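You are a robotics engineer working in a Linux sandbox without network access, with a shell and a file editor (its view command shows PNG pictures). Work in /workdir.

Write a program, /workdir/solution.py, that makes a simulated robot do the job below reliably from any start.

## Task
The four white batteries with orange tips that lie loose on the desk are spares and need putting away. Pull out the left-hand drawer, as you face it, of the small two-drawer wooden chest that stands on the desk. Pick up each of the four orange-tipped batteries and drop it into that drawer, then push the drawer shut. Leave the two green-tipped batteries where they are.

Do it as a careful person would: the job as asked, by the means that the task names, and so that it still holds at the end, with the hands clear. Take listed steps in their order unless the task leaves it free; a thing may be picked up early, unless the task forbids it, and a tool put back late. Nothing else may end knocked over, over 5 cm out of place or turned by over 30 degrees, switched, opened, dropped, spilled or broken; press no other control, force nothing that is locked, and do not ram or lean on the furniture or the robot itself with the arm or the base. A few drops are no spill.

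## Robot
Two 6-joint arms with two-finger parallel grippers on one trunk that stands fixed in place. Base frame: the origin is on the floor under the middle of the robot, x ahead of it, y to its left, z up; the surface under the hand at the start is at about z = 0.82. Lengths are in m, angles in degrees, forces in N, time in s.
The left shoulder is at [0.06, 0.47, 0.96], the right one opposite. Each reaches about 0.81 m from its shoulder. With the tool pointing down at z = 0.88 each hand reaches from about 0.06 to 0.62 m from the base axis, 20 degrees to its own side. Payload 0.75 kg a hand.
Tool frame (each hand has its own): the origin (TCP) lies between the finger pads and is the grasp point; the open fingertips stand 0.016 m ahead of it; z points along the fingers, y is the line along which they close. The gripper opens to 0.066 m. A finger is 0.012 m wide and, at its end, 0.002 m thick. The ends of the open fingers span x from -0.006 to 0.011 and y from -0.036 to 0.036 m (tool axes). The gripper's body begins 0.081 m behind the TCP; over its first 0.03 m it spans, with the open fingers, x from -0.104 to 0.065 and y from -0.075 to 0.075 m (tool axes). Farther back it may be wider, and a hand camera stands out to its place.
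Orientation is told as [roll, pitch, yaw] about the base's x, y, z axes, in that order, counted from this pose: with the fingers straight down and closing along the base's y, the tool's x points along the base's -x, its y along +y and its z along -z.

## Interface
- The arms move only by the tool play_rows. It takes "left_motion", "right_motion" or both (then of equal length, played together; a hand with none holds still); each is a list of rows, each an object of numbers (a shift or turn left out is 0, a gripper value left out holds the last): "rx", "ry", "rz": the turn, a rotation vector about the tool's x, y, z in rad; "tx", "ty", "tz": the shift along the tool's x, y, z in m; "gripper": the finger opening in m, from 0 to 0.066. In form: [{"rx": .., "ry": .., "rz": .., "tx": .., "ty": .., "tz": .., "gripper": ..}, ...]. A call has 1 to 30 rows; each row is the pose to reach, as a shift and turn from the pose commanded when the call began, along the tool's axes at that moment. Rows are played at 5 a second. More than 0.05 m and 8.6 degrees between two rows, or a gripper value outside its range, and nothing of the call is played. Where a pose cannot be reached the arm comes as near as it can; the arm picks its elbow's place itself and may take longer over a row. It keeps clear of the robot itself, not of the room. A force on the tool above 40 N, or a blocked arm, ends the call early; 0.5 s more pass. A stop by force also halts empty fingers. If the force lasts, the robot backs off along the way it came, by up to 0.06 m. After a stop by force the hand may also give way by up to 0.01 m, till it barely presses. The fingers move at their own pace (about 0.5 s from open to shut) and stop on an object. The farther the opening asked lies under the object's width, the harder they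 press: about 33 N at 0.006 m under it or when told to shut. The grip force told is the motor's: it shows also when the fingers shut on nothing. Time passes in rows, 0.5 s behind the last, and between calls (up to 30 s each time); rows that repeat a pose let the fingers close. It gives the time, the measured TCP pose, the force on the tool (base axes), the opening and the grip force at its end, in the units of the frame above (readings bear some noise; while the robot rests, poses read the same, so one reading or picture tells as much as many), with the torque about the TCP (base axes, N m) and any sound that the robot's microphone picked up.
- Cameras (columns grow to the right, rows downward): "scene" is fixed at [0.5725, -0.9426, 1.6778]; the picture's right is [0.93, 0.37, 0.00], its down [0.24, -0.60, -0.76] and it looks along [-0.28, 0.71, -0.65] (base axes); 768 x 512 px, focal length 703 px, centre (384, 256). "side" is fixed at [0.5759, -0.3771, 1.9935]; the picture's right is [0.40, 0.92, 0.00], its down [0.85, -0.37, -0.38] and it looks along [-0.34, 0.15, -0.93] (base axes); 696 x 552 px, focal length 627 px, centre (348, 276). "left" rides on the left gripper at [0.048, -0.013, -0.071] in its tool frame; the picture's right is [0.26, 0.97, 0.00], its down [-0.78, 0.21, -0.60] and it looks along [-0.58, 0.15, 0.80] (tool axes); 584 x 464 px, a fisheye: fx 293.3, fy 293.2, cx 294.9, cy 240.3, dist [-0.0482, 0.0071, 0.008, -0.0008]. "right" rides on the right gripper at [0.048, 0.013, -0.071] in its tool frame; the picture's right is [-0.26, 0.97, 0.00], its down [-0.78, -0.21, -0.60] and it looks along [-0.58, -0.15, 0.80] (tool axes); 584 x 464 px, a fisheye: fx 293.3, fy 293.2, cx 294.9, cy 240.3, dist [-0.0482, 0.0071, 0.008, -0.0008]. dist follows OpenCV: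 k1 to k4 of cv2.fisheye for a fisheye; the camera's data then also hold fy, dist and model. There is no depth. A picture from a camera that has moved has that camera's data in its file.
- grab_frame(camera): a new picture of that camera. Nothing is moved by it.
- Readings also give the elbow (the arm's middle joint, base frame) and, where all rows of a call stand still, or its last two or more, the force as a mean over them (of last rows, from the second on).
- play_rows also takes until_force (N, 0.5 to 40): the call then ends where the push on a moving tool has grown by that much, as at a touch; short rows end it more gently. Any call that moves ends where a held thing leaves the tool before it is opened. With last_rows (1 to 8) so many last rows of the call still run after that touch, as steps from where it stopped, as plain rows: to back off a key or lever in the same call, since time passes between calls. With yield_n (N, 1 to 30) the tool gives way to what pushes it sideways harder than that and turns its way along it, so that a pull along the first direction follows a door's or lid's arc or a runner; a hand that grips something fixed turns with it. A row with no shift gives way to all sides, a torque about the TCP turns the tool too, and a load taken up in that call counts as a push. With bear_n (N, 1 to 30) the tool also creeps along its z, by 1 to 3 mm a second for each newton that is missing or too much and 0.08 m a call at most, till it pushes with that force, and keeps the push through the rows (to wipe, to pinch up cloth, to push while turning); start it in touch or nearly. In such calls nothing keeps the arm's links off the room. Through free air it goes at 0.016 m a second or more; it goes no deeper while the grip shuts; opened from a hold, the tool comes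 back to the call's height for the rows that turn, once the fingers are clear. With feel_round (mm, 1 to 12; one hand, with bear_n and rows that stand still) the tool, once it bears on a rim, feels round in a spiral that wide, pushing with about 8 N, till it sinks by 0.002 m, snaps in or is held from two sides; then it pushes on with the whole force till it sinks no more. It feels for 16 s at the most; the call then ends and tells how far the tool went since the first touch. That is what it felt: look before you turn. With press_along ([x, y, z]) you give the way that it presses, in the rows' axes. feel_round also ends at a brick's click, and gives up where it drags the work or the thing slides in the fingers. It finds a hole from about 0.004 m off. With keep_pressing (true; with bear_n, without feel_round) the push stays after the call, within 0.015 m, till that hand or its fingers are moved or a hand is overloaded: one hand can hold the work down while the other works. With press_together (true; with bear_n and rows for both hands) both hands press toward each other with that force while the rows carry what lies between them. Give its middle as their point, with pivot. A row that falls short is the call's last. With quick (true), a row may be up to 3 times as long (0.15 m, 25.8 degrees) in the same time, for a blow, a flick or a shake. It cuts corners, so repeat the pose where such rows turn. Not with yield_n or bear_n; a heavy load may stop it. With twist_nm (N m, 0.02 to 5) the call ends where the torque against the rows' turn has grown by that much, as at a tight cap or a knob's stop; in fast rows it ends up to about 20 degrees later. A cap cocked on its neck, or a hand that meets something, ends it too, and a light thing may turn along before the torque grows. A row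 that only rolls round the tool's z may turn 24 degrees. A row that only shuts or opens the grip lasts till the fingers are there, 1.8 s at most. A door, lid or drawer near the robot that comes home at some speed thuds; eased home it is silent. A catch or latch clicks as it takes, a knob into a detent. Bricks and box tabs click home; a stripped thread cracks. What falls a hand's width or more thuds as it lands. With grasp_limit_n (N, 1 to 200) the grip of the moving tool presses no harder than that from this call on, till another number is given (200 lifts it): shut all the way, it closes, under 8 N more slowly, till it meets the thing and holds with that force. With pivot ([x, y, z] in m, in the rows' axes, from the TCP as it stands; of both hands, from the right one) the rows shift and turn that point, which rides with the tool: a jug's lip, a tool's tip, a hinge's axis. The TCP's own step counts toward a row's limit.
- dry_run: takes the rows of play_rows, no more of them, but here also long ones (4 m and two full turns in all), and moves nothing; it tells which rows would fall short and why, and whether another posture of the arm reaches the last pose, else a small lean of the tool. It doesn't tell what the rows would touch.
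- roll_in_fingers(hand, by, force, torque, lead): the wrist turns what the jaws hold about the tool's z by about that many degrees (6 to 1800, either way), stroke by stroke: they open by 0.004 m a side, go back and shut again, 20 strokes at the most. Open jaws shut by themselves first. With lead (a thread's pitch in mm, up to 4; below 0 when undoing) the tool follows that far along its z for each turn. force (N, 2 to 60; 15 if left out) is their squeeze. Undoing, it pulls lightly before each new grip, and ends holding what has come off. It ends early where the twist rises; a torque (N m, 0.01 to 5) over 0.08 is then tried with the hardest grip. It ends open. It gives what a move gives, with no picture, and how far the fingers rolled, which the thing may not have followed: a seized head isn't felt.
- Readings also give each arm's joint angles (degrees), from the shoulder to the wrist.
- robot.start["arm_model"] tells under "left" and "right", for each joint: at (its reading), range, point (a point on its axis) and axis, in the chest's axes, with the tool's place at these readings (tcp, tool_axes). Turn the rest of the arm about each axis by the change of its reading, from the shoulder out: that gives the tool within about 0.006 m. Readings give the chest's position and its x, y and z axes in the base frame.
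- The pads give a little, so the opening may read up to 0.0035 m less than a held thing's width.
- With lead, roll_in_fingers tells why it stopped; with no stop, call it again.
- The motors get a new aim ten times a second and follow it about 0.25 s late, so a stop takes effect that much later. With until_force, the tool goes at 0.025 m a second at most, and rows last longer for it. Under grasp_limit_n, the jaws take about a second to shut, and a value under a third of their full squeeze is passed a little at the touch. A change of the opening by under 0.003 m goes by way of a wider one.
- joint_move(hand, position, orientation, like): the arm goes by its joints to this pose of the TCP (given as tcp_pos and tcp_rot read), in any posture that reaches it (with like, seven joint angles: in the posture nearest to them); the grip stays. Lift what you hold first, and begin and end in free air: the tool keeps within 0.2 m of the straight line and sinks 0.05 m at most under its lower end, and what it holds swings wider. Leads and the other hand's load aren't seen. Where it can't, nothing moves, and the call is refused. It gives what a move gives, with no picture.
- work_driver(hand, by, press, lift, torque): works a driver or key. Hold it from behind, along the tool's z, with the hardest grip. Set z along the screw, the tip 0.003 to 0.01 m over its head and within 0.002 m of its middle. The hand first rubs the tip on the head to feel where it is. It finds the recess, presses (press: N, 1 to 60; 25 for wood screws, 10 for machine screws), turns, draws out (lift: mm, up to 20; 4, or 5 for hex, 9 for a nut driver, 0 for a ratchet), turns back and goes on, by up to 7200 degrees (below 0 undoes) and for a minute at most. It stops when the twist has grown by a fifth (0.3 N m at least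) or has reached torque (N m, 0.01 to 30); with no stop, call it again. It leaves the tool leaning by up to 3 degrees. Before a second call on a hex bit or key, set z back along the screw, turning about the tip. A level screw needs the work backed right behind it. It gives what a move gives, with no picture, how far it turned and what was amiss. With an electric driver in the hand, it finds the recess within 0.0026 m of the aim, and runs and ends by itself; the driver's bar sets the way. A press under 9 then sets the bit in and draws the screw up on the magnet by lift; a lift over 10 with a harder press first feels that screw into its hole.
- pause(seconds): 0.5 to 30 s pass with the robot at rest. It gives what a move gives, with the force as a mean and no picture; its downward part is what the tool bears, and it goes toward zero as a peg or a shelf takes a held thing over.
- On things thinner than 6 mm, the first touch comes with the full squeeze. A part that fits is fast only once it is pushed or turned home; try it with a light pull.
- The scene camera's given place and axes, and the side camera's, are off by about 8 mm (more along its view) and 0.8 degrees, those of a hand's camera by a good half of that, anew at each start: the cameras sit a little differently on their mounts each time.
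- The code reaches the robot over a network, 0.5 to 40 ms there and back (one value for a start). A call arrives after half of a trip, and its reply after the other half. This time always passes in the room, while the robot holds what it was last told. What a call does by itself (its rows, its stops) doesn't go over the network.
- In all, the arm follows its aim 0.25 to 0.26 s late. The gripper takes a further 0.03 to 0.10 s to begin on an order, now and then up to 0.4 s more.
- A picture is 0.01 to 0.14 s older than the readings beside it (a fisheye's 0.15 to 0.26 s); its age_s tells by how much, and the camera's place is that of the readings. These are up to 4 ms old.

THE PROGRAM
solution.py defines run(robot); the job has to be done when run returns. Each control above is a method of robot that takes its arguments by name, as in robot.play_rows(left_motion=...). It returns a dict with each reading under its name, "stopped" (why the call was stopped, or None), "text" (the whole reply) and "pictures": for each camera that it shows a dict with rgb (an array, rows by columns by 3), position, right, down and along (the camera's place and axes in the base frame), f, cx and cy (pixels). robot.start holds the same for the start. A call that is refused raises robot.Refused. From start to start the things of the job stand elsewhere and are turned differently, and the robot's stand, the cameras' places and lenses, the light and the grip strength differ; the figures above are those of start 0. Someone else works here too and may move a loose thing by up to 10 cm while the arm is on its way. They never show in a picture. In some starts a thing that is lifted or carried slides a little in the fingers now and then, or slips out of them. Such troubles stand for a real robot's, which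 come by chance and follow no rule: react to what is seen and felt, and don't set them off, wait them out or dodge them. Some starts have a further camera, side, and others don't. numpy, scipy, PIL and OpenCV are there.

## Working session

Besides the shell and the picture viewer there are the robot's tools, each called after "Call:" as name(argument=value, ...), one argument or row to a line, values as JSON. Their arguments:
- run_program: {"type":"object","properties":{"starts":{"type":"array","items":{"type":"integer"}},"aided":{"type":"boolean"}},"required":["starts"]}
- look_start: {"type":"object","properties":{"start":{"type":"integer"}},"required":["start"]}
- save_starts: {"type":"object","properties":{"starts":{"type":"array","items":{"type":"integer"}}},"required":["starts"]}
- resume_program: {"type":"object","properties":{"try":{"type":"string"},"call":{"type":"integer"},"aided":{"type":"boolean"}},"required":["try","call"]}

Start 0 reads:
t: 0.0
left_tcp_pos: [0.262, 0.1254, 1.1444]
left_tcp_rot: [0.6, 0.3, -0.1]
left_force: [0.6, -0.6, 1.1]
left_torque: [-0.04, -0.01, 0.02]
left_width: 0.0661
left_gripper_force: 0.0
left_joint angles: [59.7, 11.8, 0.0, 58.2, 0.0, 110.7, 59.5]
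left_elbow: [0.1212, 0.3669, 1.241]
right_tcp_pos: [0.2528, -0.6568, 1.1381]
right_tcp_rot: [1.0, 1.3, -0.1]
right_force: [-0.7, 0.6, -1.4]
right_torque: [0.03, 0.01, 0.03]
right_width: 0.0661
right_gripper_force: 0.1
right_joint angles: [-43.9, -14.4, 0.0, 90.4, -0.2, 105.6, -43.9]
right_elbow: [0.048, -0.458, 1.265]
chest position: [0.0, -0.0002, 0.96]
chest axes: [[1.0, -0.0002, 0.0], [0.0002, 1.0, 0.0], [0.0, 0.0, 1.0]]
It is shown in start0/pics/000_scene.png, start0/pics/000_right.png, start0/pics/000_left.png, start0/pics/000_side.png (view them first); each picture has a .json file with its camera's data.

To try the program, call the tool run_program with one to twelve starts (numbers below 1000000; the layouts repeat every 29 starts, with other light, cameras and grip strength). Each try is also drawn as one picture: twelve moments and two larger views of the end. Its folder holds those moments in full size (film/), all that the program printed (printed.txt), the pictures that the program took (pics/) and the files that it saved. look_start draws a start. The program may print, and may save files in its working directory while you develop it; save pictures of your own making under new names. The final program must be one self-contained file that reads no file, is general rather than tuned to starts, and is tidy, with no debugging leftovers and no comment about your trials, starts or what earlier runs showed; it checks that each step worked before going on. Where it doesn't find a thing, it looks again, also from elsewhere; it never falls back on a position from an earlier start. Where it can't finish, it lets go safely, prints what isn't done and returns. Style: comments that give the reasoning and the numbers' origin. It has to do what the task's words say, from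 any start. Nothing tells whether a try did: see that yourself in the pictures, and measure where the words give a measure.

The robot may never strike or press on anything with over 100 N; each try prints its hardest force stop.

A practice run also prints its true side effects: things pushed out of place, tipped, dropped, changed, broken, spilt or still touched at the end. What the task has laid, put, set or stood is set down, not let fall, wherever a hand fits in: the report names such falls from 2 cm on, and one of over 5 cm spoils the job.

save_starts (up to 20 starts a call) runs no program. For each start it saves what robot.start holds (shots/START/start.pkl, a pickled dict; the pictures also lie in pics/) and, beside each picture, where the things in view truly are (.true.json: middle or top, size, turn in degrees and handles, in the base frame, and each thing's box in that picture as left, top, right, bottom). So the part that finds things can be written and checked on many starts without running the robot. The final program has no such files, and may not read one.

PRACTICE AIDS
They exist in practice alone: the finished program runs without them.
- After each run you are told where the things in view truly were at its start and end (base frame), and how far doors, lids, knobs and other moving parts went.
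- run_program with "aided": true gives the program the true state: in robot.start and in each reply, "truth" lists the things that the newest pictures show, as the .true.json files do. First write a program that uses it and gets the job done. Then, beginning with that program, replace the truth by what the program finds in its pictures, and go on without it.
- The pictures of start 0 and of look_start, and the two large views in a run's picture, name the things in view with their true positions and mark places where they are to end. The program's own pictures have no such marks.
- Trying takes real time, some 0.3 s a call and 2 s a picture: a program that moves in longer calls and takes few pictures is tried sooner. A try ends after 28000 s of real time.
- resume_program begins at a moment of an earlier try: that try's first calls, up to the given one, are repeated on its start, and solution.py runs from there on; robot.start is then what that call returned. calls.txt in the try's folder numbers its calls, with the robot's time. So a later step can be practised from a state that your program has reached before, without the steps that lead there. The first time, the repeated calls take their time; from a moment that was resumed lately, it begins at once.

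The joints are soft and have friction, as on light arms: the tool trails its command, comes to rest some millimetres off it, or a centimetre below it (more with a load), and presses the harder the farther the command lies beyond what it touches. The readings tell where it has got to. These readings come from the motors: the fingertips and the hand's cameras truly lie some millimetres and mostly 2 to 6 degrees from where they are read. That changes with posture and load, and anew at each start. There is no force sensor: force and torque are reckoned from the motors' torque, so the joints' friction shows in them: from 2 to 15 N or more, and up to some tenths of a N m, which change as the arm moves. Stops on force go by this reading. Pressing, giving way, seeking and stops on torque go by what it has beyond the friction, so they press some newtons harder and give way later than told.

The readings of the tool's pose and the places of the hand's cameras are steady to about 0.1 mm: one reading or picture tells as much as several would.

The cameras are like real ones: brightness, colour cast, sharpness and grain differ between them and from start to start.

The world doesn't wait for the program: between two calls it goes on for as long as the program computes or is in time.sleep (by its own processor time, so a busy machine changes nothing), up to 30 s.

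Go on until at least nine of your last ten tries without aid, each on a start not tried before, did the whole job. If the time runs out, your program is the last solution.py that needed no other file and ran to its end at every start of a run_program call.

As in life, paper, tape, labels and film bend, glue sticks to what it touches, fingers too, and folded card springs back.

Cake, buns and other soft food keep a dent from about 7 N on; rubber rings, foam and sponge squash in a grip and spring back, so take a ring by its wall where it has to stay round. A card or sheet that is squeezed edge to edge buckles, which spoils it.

```bash
cd /workdir; ls -laR . | head -50; cat start0/pics/*.json; nproc; free -g; python3 -c "import sys, numpy, scipy, cv2, PIL; print(sys.version, numpy.__version__, scipy.__version__, cv2.__version__, PIL.__version__)"
```

```text
.:
total 16
drwxr-xr-x  4 agent agent 4096 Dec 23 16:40 .
drwxr-xr-x 22 root  root  4096 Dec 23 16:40 ..
drwxr-xr-x  2 agent agent 4096 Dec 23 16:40 pics
drwxr-xr-x  3 agent agent 4096 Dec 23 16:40 start0

./pics:
total 8
drwxr-xr-x 2 agent agent 4096 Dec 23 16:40 .
drwxr-xr-x 4 agent agent 4096 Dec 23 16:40 ..

./start0:
total 12
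drwxr-xr-x 3 agent agent 4096 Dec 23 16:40 .
drwxr-xr-x 4 agent agent 4096 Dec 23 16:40 ..
drwxr-xr-x 2 agent agent 4096 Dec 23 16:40 pics

./start0/pics:
total 2060
drwxr-xr-x 2 agent agent   4096 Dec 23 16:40 .
drwxr-xr-x 3 agent agent   4096 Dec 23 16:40 ..
-rw-r--r-- 1 agent agent    273 Jan  1  1970 000_left.json
-rw-r--r-- 1 agent agent 410965 Jan  1  1970 000_left.png
-rw-r--r-- 1 agent agent    272 Jan  1  1970 000_right.json
-rw-r--r-- 1 agent agent 423163 Jan  1  1970 000_right.png
-rw-r--r-- 1 agent agent    198 Jan  1  1970 000_scene.json
-rw-r--r-- 1 agent agent 587224 Jan  1  1970 000_scene.png
-rw-r--r-- 1 agent agent    198 Jan  1  1970 000_side.json
-rw-r--r-- 1 agent agent 652709 Jan  1  1970 000_side.png
{"position": [0.2141, 0.1121, 1.2153], "right": [-0.2543, 0.967, 0.0118], "down": [0.7789, 0.1975, 0.5953], "along": [0.5733, 0.1606, -0.8034], "f": 293.3, "cx": 294.9, "cy": 240.3, "fy": 293.2, "dist": [-0.0482, 0.0071, 0.008, -0.0008], "model": "fisheye", "age_s": 0.212}{"position": [0.2068, -0.6452, 1.21], "right": [0.2586, 0.966, 0.011], "down": [0.7879, -0.2175, 0.5761], "along": [0.5589, -0.1403, -0.8173], "f": 293.3, "cx": 294.9, "cy": 240.3, "fy": 293.2, "dist": [-0.0482, 0.0071, 0.008, -0.0008], "model": "fisheye", "age_s": 0.211}{"position": [0.5725, -0.9426, 1.6778], "right": [0.9277, 0.3733, 0.0], "down": [0.2414, -0.6001, -0.7626], "along": [-0.2846, 0.7075, -0.6469], "f": 703.4, "cx": 384.0, "cy": 256.0, "age_s": 0.073}{"position": [0.5759, -0.3771, 1.9935], "right": [0.4029, 0.9152, 0.0], "down": [0.8483, -0.3735, -0.3754], "along": [-0.3436, 0.1513, -0.9269], "f": 627.0, "cx": 348.0, "cy": 276.0, "age_s": 0.081}2
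               total        used        free      shared  buff/cache   available
Mem:               3           0           3           0           0           3
Swap:              0           0           0
3.13.15 (main, Aug  5 2026, 12:25:43) [GCC 15.3.0] 2.3.5 1.16.1 4.12.0 12.3.0
```

View /workdir/start0/pics/000_scene.png

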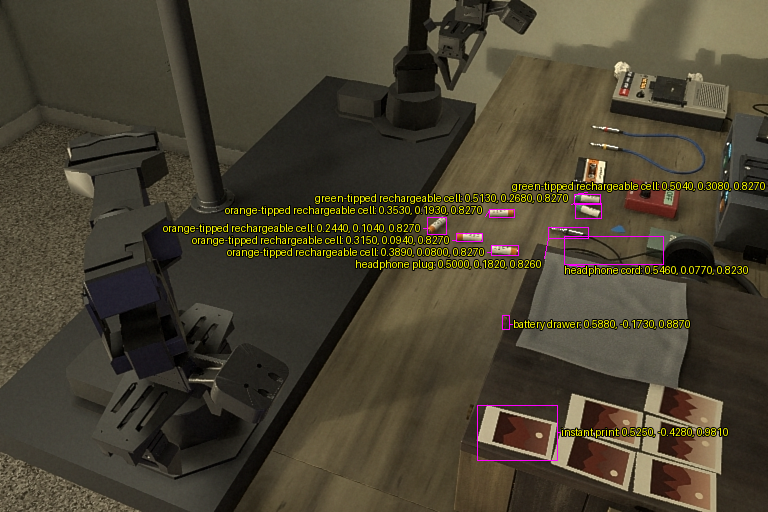

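View /workdir/start0/pics/000_side.png

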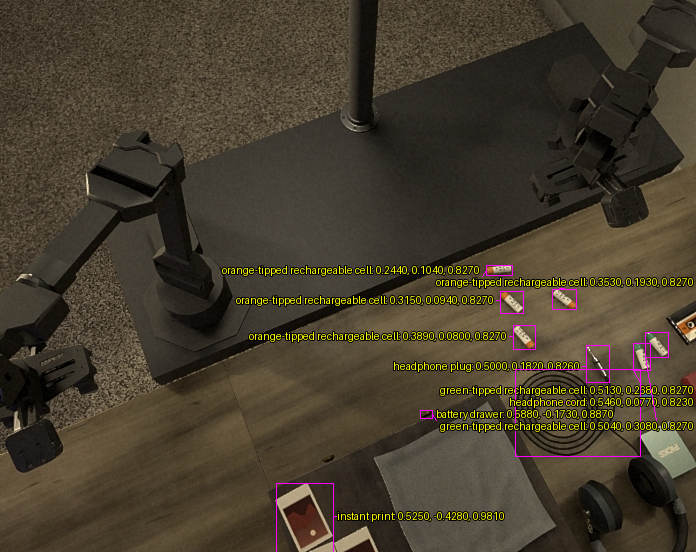

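View /workdir/start0/pics/000_left.png

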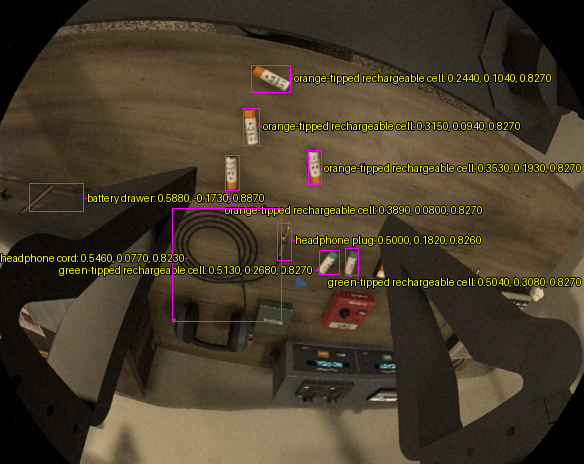

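View /workdir/start0/pics/000_right.png

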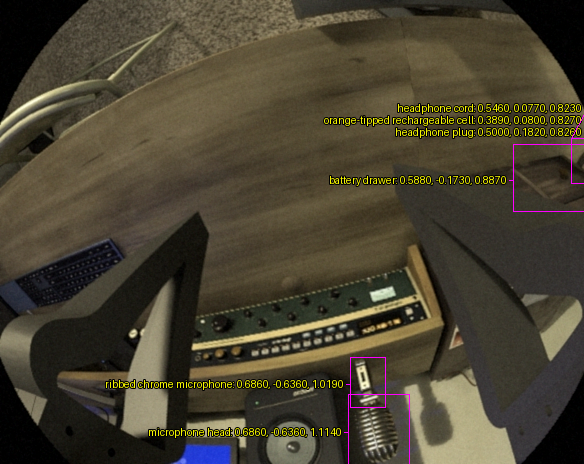

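Call:
save_starts(
  starts=[0,1,2,3,4,5,6,7,8,9,10,11,12,13,14,15,16,17,18,19],
)

```text
shots/0: start.pkl, pics/000_scene.true.json, pics/000_right.true.json, pics/000_left.true.json, pics/000_side.true.json
shots/1: start.pkl, pics/000_scene.true.json, pics/000_right.true.json, pics/000_left.true.json, pics/000_side.true.json
shots/2: start.pkl, pics/000_scene.true.json, pics/000_right.true.json, pics/000_left.true.json, pics/000_side.true.json
shots/3: start.pkl, pics/000_scene.true.json, pics/000_right.true.json, pics/000_left.true.json, pics/000_side.true.json
shots/4: start.pkl, pics/000_scene.true.json, pics/000_right.true.json, pics/000_left.true.json, pics/000_side.true.json
shots/5: start.pkl, pics/000_scene.true.json, pics/000_right.true.json, pics/000_left.true.json, pics/000_side.true.json
shots/6: start.pkl, pics/000_scene.true.json, pics/000_right.true.json, pics/000_left.true.json, pics/000_side.true.json
shots/7: start.pkl, pics/000_scene.true.json, pics/000_right.true.json, pics/000_left.true.json, pics/000_side.true.json
shots/8: start.pkl, pics/000_scene.true.json, pics/000_right.true.json, pics/000_left.true.json, pics/000_side.true.json
shots/9: start.pkl, pics/000_scene.true.json, pics/000_right.true.json, pics/000_left.true.json, pics/000_side.true.json
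shots/10: start.pkl, pics/000_scene.true.json, pics/000_right.true.json, pics/000_left.true.json, pics/000_side.true.json
shots/11: start.pkl, pics/000_scene.true.json, pics/000_right.true.json, pics/000_left.true.json, pics/000_side.true.json
shots/12: start.pkl, pics/000_scene.true.json, pics/000_right.true.json, pics/000_left.true.json, pics/000_side.true.json
shots/13: start.pkl, pics/000_scene.true.json, pics/000_right.true.json, pics/000_left.true.json, pics/000_side.true.json
shots/14: start.pkl, pics/000_scene.true.json, pics/000_right.true.json, pics/000_left.true.json, pics/000_side.true.json
shots/15: start.pkl, pics/000_scene.true.json, pics/000_right.true.json, pics/000_left.true.json, pics/000_side.true.json
shots/16: start.pkl, pics/000_scene.true.json, pics/000_right.true.json, pics/000_left.true.json, pics/000_side.true.json
shots/17: start.pkl, pics/000_scene.true.json, pics/000_right.true.json, pics/000_left.true.json, pics/000_side.true.json
shots/18: start.pkl, pics/000_scene.true.json, pics/000_right.true.json, pics/000_left.true.json, pics/000_side.true.json
shots/19: start.pkl, pics/000_scene.true.json, pics/000_right.true.json, pics/000_left.true.json, pics/000_side.true.json
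```

```bash
cd /workdir; ls shots/0 shots/0/pics; for f in shots/0/pics/*.true.json; do echo $f; cat $f; echo; done; python3 -c "
import pickle
d=pickle.load(open('shots/0/start.pkl','rb'))
for k,v in d.items():
    if k=='pictures':
        for c,p in v.items(): print(c,{a:(b if a!='rgb' else b.shape) for a,b in p.items()})
    else: print(k,repr(v))
"
```

```text
shots/0:
pics
start.pkl

shots/0/pics:
000_left.json
000_left.png
000_left.true.json
000_right.json
000_right.png
000_right.true.json
000_scene.json
000_scene.png
000_scene.true.json
000_side.json
000_side.png
000_side.true.json
shots/0/pics/000_left.true.json
{"time_s": 0.0, "things": [{"name": "battery drawer", "centre": [0.588, -0.173, 0.887], "handles": [[0.452, -0.173, 0.897]], "moves": "slides", "axis": [-1.0, 0.0, 0.0], "now": 0.0, "shut_open": [0.0, 0.165], "box": [29, 183, 83, 211]}, {"name": "orange-tipped rechargeable cell", "centre": [0.244, 0.104, 0.827], "size": [0.014, 0.05, 0.014], "yaw": -16.0, "tilt": 0, "foot_top_z": [0.82, 0.834], "box": [251, 65, 290, 92]}, {"name": "orange-tipped rechargeable cell", "centre": [0.315, 0.094, 0.827], "size": [0.014, 0.05, 0.014], "yaw": -72.0, "tilt": 0, "foot_top_z": [0.82, 0.834], "box": [243, 108, 259, 145]}, {"name": "orange-tipped rechargeable cell", "centre": [0.389, 0.08, 0.827], "size": [0.014, 0.05, 0.014], "yaw": 102.0, "tilt": 0, "foot_top_z": [0.82, 0.834], "box": [225, 155, 239, 190]}, {"name": "orange-tipped rechargeable cell", "centre": [0.353, 0.193, 0.827], "size": [0.014, 0.05, 0.014], "yaw": 113.0, "tilt": 0, "foot_top_z": [0.82, 0.834], "box": [308, 150, 321, 184]}, {"name": "instant print", "centre": [0.525, -0.428, 0.981], "size": [0.054, 0.086, 0.0], "yaw": -86.0, "tilt": 0, "foot_top_z": [0.981, 0.981]}, {"name": "headphone plug",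 "centre": [0.5, 0.182, 0.826], "size": [0.012, 0.012, 0.036], "yaw": -90.0, "tilt": 90, "foot_top_z": [0.82, 0.832], "box": [277, 223, 291, 260]}, {"name": "green-tipped rechargeable cell", "centre": [0.513, 0.268, 0.827], "size": [0.014, 0.05, 0.014], "yaw": -102.0, "tilt": 23, "foot_top_z": [0.817, 0.836], "box": [319, 250, 339, 274]}, {"name": "microphone head", "centre": [0.686, -0.636, 1.114], "moves": "turns", "axis": [-0.21, 0.98, 0.0], "pivot": [0.686, -0.636, 1.052], "now": 0.0, "shut_open": [0.0, 45.0]}, {"name": "headphone cord", "centre": [0.546, 0.077, 0.823], "corners": [[0.664, 0.143, 0.862], [0.528, 0.182, 0.826], [0.465, 0.043, 0.822], [0.558, -0.006, 0.822]], "top_z": 0.862, "box": [172, 208, 281, 321]}, {"name": "green-tipped rechargeable cell", "centre": [0.504, 0.308, 0.827], "size": [0.014, 0.05, 0.014], "yaw": -82.0, "tilt": 23, "foot_top_z": [0.817, 0.836], "box": [345, 248, 358, 275]}, {"name": "ribbed chrome microphone", "centre": [0.686, -0.636, 1.019], "size": [0.031, 0.027, 0.084], "yaw": -78.0, "tilt": 0, "foot_top_z": [0.977, 1.061]}]}
shots/0/pics/000_right.true.json
{"time_s": 0.0, "things": [{"name": "battery drawer", "centre": [0.588, -0.173, 0.887], "handles": [[0.452, -0.173, 0.897]], "moves": "slides", "axis": [-1.0, 0.0, 0.0], "now": 0.0, "shut_open": [0.0, 0.165], "box": [513, 144, 605, 211]}, {"name": "orange-tipped rechargeable cell", "centre": [0.244, 0.104, 0.827], "size": [0.014, 0.05, 0.014], "yaw": -16.0, "tilt": 0, "foot_top_z": [0.82, 0.834]}, {"name": "orange-tipped rechargeable cell", "centre": [0.315, 0.094, 0.827], "size": [0.014, 0.05, 0.014], "yaw": -72.0, "tilt": 0, "foot_top_z": [0.82, 0.834]}, {"name": "orange-tipped rechargeable cell", "centre": [0.389, 0.08, 0.827], "size": [0.014, 0.05, 0.014], "yaw": 102.0, "tilt":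 0, "foot_top_z": [0.82, 0.834], "box": [591, 107, 604, 135]}, {"name": "orange-tipped rechargeable cell", "centre": [0.353, 0.193, 0.827], "size": [0.014, 0.05, 0.014], "yaw": 113.0, "tilt": 0, "foot_top_z": [0.82, 0.834]}, {"name": "instant print", "centre": [0.525, -0.428, 0.981], "size": [0.054, 0.086, 0.0], "yaw": -86.0, "tilt": 0, "foot_top_z": [0.981, 0.981]}, {"name": "headphone plug", "centre": [0.5, 0.182, 0.826], "size": [0.012, 0.012, 0.036], "yaw": -90.0, "tilt": 90, "foot_top_z": [0.82, 0.832], "box": [601, 148, 611, 169]}, {"name": "green-tipped rechargeable cell", "centre": [0.513, 0.268, 0.827], "size": [0.014, 0.05, 0.014], "yaw": -102.0, "tilt": 23, "foot_top_z": [0.817, 0.836]}, {"name": "microphone head", "centre": [0.686, -0.636, 1.114], "moves": "turns", "axis": [-0.21, 0.98, 0.0], "pivot": [0.686, -0.636, 1.052], "now": 0.0, "shut_open": [0.0, 45.0], "box": [348, 394, 409, 466]}, {"name": "headphone cord", "centre": [0.546, 0.077, 0.823], "corners": [[0.664, 0.143, 0.862], [0.528, 0.182, 0.826], [0.465, 0.043, 0.822], [0.558, -0.006, 0.822]], "top_z": 0.862, "box": [571, 138, 607, 183]}, {"name": "green-tipped rechargeable cell", "centre": [0.504, 0.308, 0.827], "size": [0.014, 0.05, 0.014], "yaw": -82.0, "tilt": 23, "foot_top_z": [0.817, 0.836]}, {"name": "ribbed chrome microphone", "centre": [0.686, -0.636, 1.019], "size": [0.031, 0.027, 0.084], "yaw": -78.0, "tilt": 0, "foot_top_z": [0.977, 1.061], "box": [350, 357, 385, 407]}]}
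shots/0/pics/000_scene.true.json
{"time_s": 0.0, "things": [{"name": "battery drawer", "centre": [0.588, -0.173, 0.887], "handles": [[0.452, -0.173, 0.897]], "moves": "slides", "axis": [-1.0, 0.0, 0.0], "now": 0.0, "shut_open": [0.0, 0.165], "box": [502, 315, 509, 329]}, {"name": "orange-tipped rechargeable cell", "centre": [0.244, 0.104, 0.827], "size": [0.014, 0.05, 0.014], "yaw": -16.0, "tilt": 0, "foot_top_z": [0.82, 0.834], "box": [427, 217, 446, 234]}, {"name": "orange-tipped rechargeable cell", "centre": [0.315, 0.094, 0.827], "size": [0.014, 0.05, 0.014], "yaw": -72.0, "tilt": 0, "foot_top_z": [0.82, 0.834], "box": [456, 233, 482, 241]}, {"name": "orange-tipped rechargeable cell", "centre": [0.389, 0.08, 0.827], "size": [0.014, 0.05, 0.014], "yaw": 102.0, "tilt": 0, "foot_top_z": [0.82, 0.834], "box": [491, 245, 518, 255]}, {"name": "orange-tipped rechargeable cell", "centre": [0.353, 0.193, 0.827], "size": [0.014, 0.05, 0.014], "yaw": 113.0, "tilt": 0, "foot_top_z": [0.82, 0.834], "box": [489, 209, 514, 217]}, {"name": "instant print", "centre": [0.525, -0.428, 0.981], "size": [0.054, 0.086, 0.0], "yaw": -86.0, "tilt": 0, "foot_top_z": [0.981, 0.981], "box": [477, 405, 557, 460]}, {"name": "headphone plug", "centre": [0.5, 0.182, 0.826], "size": [0.012, 0.012, 0.036], "yaw": -90.0, "tilt": 90, "foot_top_z": [0.82, 0.832], "box": [548, 227, 588, 238]}, {"name": "green-tipped rechargeable cell", "centre": [0.513, 0.268, 0.827], "size": [0.014, 0.05, 0.014], "yaw": -102.0, "tilt": 23, "foot_top_z": [0.817, 0.836], "box": [575, 203, 601, 218]}, {"name": "microphone head", "centre": [0.686, -0.636, 1.114], "moves": "turns", "axis": [-0.21, 0.98, 0.0], "pivot": [0.686, -0.636, 1.052], "now": 0.0, "shut_open": [0.0, 45.0]}, {"name": "headphone cord", "centre": [0.546,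 0.077, 0.823], "corners": [[0.664, 0.143, 0.862], [0.528, 0.182, 0.826], [0.465, 0.043, 0.822], [0.558, -0.006, 0.822]], "top_z": 0.862, "box": [564, 236, 663, 264]}, {"name": "green-tipped rechargeable cell", "centre": [0.504, 0.308, 0.827], "size": [0.014, 0.05, 0.014], "yaw": -82.0, "tilt": 23, "foot_top_z": [0.817, 0.836], "box": [574, 194, 600, 204]}, {"name": "ribbed chrome microphone", "centre": [0.686, -0.636, 1.019], "size": [0.031, 0.027, 0.084], "yaw": -78.0, "tilt": 0, "foot_top_z": [0.977, 1.061]}]}
shots/0/pics/000_side.true.json
{"time_s": 0.0, "things": [{"name": "battery drawer", "centre": [0.588, -0.173, 0.887], "handles": [[0.452, -0.173, 0.897]], "moves": "slides", "axis": [-1.0, 0.0, 0.0], "now": 0.0, "shut_open": [0.0, 0.165], "box": [420, 410, 432, 418]}, {"name": "orange-tipped rechargeable cell", "centre": [0.244, 0.104, 0.827], "size": [0.014, 0.05, 0.014], "yaw": -16.0, "tilt": 0, "foot_top_z": [0.82, 0.834], "box": [486, 265, 512, 275]}, {"name": "orange-tipped rechargeable cell", "centre": [0.315, 0.094, 0.827], "size": [0.014, 0.05, 0.014], "yaw": -72.0, "tilt": 0, "foot_top_z": [0.82, 0.834], "box": [500, 291, 523, 313]}, {"name": "orange-tipped rechargeable cell", "centre": [0.389, 0.08, 0.827], "size": [0.014, 0.05, 0.014], "yaw": 102.0, "tilt": 0, "foot_top_z": [0.82, 0.834], "box": [513, 325, 535, 349]}, {"name": "orange-tipped rechargeable cell", "centre": [0.353, 0.193, 0.827], "size": [0.014, 0.05, 0.014], "yaw": 113.0, "tilt": 0, "foot_top_z": [0.82, 0.834], "box": [552, 289, 576, 309]}, {"name": "instant print", "centre": [0.525, -0.428, 0.981], "size": [0.054, 0.086, 0.0], "yaw": -86.0, "tilt": 0, "foot_top_z": [0.981, 0.981], "box": [276, 483, 333, 552]}, {"name": "headphone plug", "centre": [0.5, 0.182, 0.826], "size": [0.012,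 0.012, 0.036], "yaw": -90.0, "tilt": 90, "foot_top_z": [0.82, 0.832], "box": [586, 345, 609, 382]}, {"name": "green-tipped rechargeable cell", "centre": [0.513, 0.268, 0.827], "size": [0.014, 0.05, 0.014], "yaw": -102.0, "tilt": 23, "foot_top_z": [0.817, 0.836], "box": [633, 343, 650, 370]}, {"name": "microphone head", "centre": [0.686, -0.636, 1.114], "moves": "turns", "axis": [-0.21, 0.98, 0.0], "pivot": [0.686, -0.636, 1.052], "now": 0.0, "shut_open": [0.0, 45.0]}, {"name": "headphone cord", "centre": [0.546, 0.077, 0.823], "corners": [[0.664, 0.143, 0.862], [0.528, 0.182, 0.826], [0.465, 0.043, 0.822], [0.558, -0.006, 0.822]], "top_z": 0.862, "box": [515, 369, 640, 456]}, {"name": "green-tipped rechargeable cell", "centre": [0.504, 0.308, 0.827], "size": [0.014, 0.05, 0.014], "yaw": -82.0, "tilt": 23, "foot_top_z": [0.817, 0.836], "box": [645, 332, 668, 357]}, {"name": "ribbed chrome microphone", "centre": [0.686, -0.636, 1.019], "size": [0.031, 0.027, 0.084], "yaw": -78.0, "tilt": 0, "foot_top_z": [0.977, 1.061]}]}
stopped None
text 't: 0.0\nleft_tcp_pos: [0.262, 0.1254, 1.1444]\nleft_tcp_rot: [0.6, 0.3, -0.1]\nleft_force: [0.6, -0.6, 1.1]\nleft_torque: [-0.04, -0.01, 0.02]\nleft_width: 0.0661\nleft_gripper_force: 0.0\nleft_joint angles: [59.7, 11.8, 0.0, 58.2, 0.0, 110.7, 59.5]\nleft_elbow: [0.1212, 0.3669, 1.241]\nright_tcp_pos: [0.2528, -0.6568, 1.1381]\nright_tcp_rot: [1.0, 1.3, -0.1]\nright_force: [-0.7, 0.6, -1.4]\nright_torque: [0.03, 0.01, 0.03]\nright_width: 0.0661\nright_gripper_force: 0.1\nright_joint angles: [-43.9, -14.4, 0.0, 90.4, -0.2, 105.6, -43.9]\nright_elbow: [0.048, -0.458, 1.265]\nchest position: [0.0, -0.0002, 0.96]\nchest axes: [[1.0, -0.0002, 0.0], [0.0002, 1.0, 0.0], [0.0, 0.0, 1.0]]'
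t 0.0
left_tcp_pos [0.262, 0.1254, 1.1444]
left_tcp_rot [0.6, 0.3, -0.1]
left_force [0.6, -0.6, 1.1]
left_torque [-0.04, -0.01, 0.02]
left_width 0.0661
left_gripper_force 0.0
left_joint angles [59.7, 11.8, 0.0, 58.2, 0.0, 110.7, 59.5]
left_elbow [0.1212, 0.3669, 1.241]
right_tcp_pos [0.2528, -0.6568, 1.1381]
right_tcp_rot [1.0, 1.3, -0.1]
right_force [-0.7, 0.6, -1.4]
right_torque [0.03, 0.01, 0.03]
right_width 0.0661
right_gripper_force 0.1
right_joint angles [-43.9, -14.4, 0.0, 90.4, -0.2, 105.6, -43.9]
right_elbow [0.048, -0.458, 1.265]
chest position [0.0, -0.0002, 0.96]
chest axes [[1.0, -0.0002, 0.0], [0.0002, 1.0, 0.0], [0.0, 0.0, 1.0]]
scene {'position': array([ 0.5725, -0.9426,  1.6778]), 'right': array([0.9277, 0.3733, 0.    ]), 'down': array([ 0.2414, -0.6001, -0.7626]), 'along': array([-0.2846,  0.7075, -0.6469]), 'f': 703.4, 'cx': 384.0, 'cy': 256.0, 'age_s': 0.073, 'rgb': (512, 768, 3)}
right {'position': array([ 0.2068, -0.6452,  1.21  ]), 'right': array([0.2586, 0.966 , 0.011 ]), 'down': array([ 0.7879, -0.2175,  0.5761]), 'along': array([ 0.5589, -0.1403, -0.8173]), 'f': 293.3, 'cx': 294.9, 'cy': 240.3, 'fy': 293.2, 'dist': array([-0.0482,  0.0071,  0.008 , -0.0008]), 'model': 'fisheye', 'age_s': 0.211, 'rgb': (464, 584, 3)}
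left {'position': array([0.2141, 0.1121, 1.2153]), 'right': array([-0.2543,  0.967 ,  0.0118]), 'down': array([0.7789, 0.1975, 0.5953]), 'along': array([ 0.5733,  0.1606, -0.8034]), 'f': 293.3, 'cx': 294.9, 'cy': 240.3, 'fy': 293.2, 'dist': array([-0.0482,  0.0071,  0.008 , -0.0008]), 'model': 'fisheye', 'age_s': 0.212, 'rgb': (464, 584, 3)}
side {'position': array([ 0.5759, -0.3771,  1.9935]), 'right': array([0.4029, 0.9152, 0.    ]), 'down': array([ 0.8483, -0.3735, -0.3754]), 'along': array([-0.3436,  0.1513, -0.9269]), 'f': 627.0, 'cx': 348.0, 'cy': 276.0, 'age_s': 0.081, 'rgb': (552, 696, 3)}
arm_model {'left': {'at': [59.66, 11.84, 0.0, 58.18, -0.04, 110.66, 59.52], 'range': [[-175.0, 175.0], [-104.0, 70.0], [0.0, 0.0], [2.0, 178.0], [-175.0, 175.0], [-105.0, 126.0], [-175.0, 175.0]], 'point': [[0.06, 0.47, -0.048], [0.06, 0.47, 0.0], [0.06, 0.47, 0.0], [0.1205, 0.3666, 0.2814], [0.2155, 0.2043, 0.3497], [0.263, 0.1232, 0.3839], [0.2624, 0.1243, 0.2791]], 'axis': [[0.0, 0.0, -1.0], [0.8631, 0.5051, 0.0], [0.0, 0.0, 0.0], [0.8631, 0.5051, 0.0], [-0.4747, 0.8111, -0.3416], [0.863, 0.5053, 0.0006], [0.0055, -0.0106, 0.9999]], 'slides': [False, False, False, False, False, False, False], 'tcp': [0.2619, 0.1253, 0.1842], 'tool_axes': [[-1.0, 0.0014, 0.0047], [0.0015, 0.9999, 0.0105], [-0.0047, 0.0105, -0.9999]]}, 'right': {'at': [-43.92, -14.4, 0.0, 90.44, -0.22, 105.57, -43.87], 'range': [[-175.0, 175.0], [-104.0, 70.0], [0.0, 0.0], [2.0, 178.0], [-175.0, 175.0], [-105.0, 126.0], [-175.0, 175.0]], 'point': [[0.06, -0.47, -0.0481], [0.06, -0.47, 0.0], [0.06, -0.47, 0.0], [0.0478, -0.4583, 0.3054], [0.1876, -0.5929, 0.3536], [0.2575, -0.6602, 0.3778], [0.2551, -0.6584, 0.2731]], 'axis': [[0.0, 0.0, 1.0], [0.6936, 0.7204, 0.0], [0.0, 0.0, 0.0], [0.6936, 0.7204, 0.0], [0.6991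, -0.6731, 0.2412], [0.6943, 0.7197, -0.0038], [-0.0228, 0.0167, -0.9996]], 'slides': [False, False, False, False, False, False, False], 'tcp': [0.253, -0.6568, 0.1781], 'tool_axes': [[-0.9998, 0.0024, 0.022], [0.0027, 0.9999, 0.0167], [-0.022, 0.0167, -0.9996]]}}
```

Call:
save_starts(
  starts=[20,21,22,23,24,25,26,27,28],
)

```text
shots/20: start.pkl, pics/000_scene.true.json, pics/000_right.true.json, pics/000_left.true.json, pics/000_side.true.json
shots/21: start.pkl, pics/000_scene.true.json, pics/000_right.true.json, pics/000_left.true.json, pics/000_side.true.json
shots/22: start.pkl, pics/000_scene.true.json, pics/000_right.true.json, pics/000_left.true.json, pics/000_side.true.json
shots/23: start.pkl, pics/000_scene.true.json, pics/000_right.true.json, pics/000_left.true.json, pics/000_side.true.json
shots/24: start.pkl, pics/000_scene.true.json, pics/000_right.true.json, pics/000_left.true.json, pics/000_side.true.json
shots/25: start.pkl, pics/000_scene.true.json, pics/000_right.true.json, pics/000_left.true.json, pics/000_side.true.json
shots/26: start.pkl, pics/000_scene.true.json, pics/000_right.true.json, pics/000_left.true.json, pics/000_side.true.json
shots/27: start.pkl, pics/000_scene.true.json, pics/000_right.true.json, pics/000_left.true.json, pics/000_side.true.json
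shots/28: start.pkl, pics/000_scene.true.json, pics/000_right.true.json, pics/000_left.true.json, pics/000_side.true.json
```

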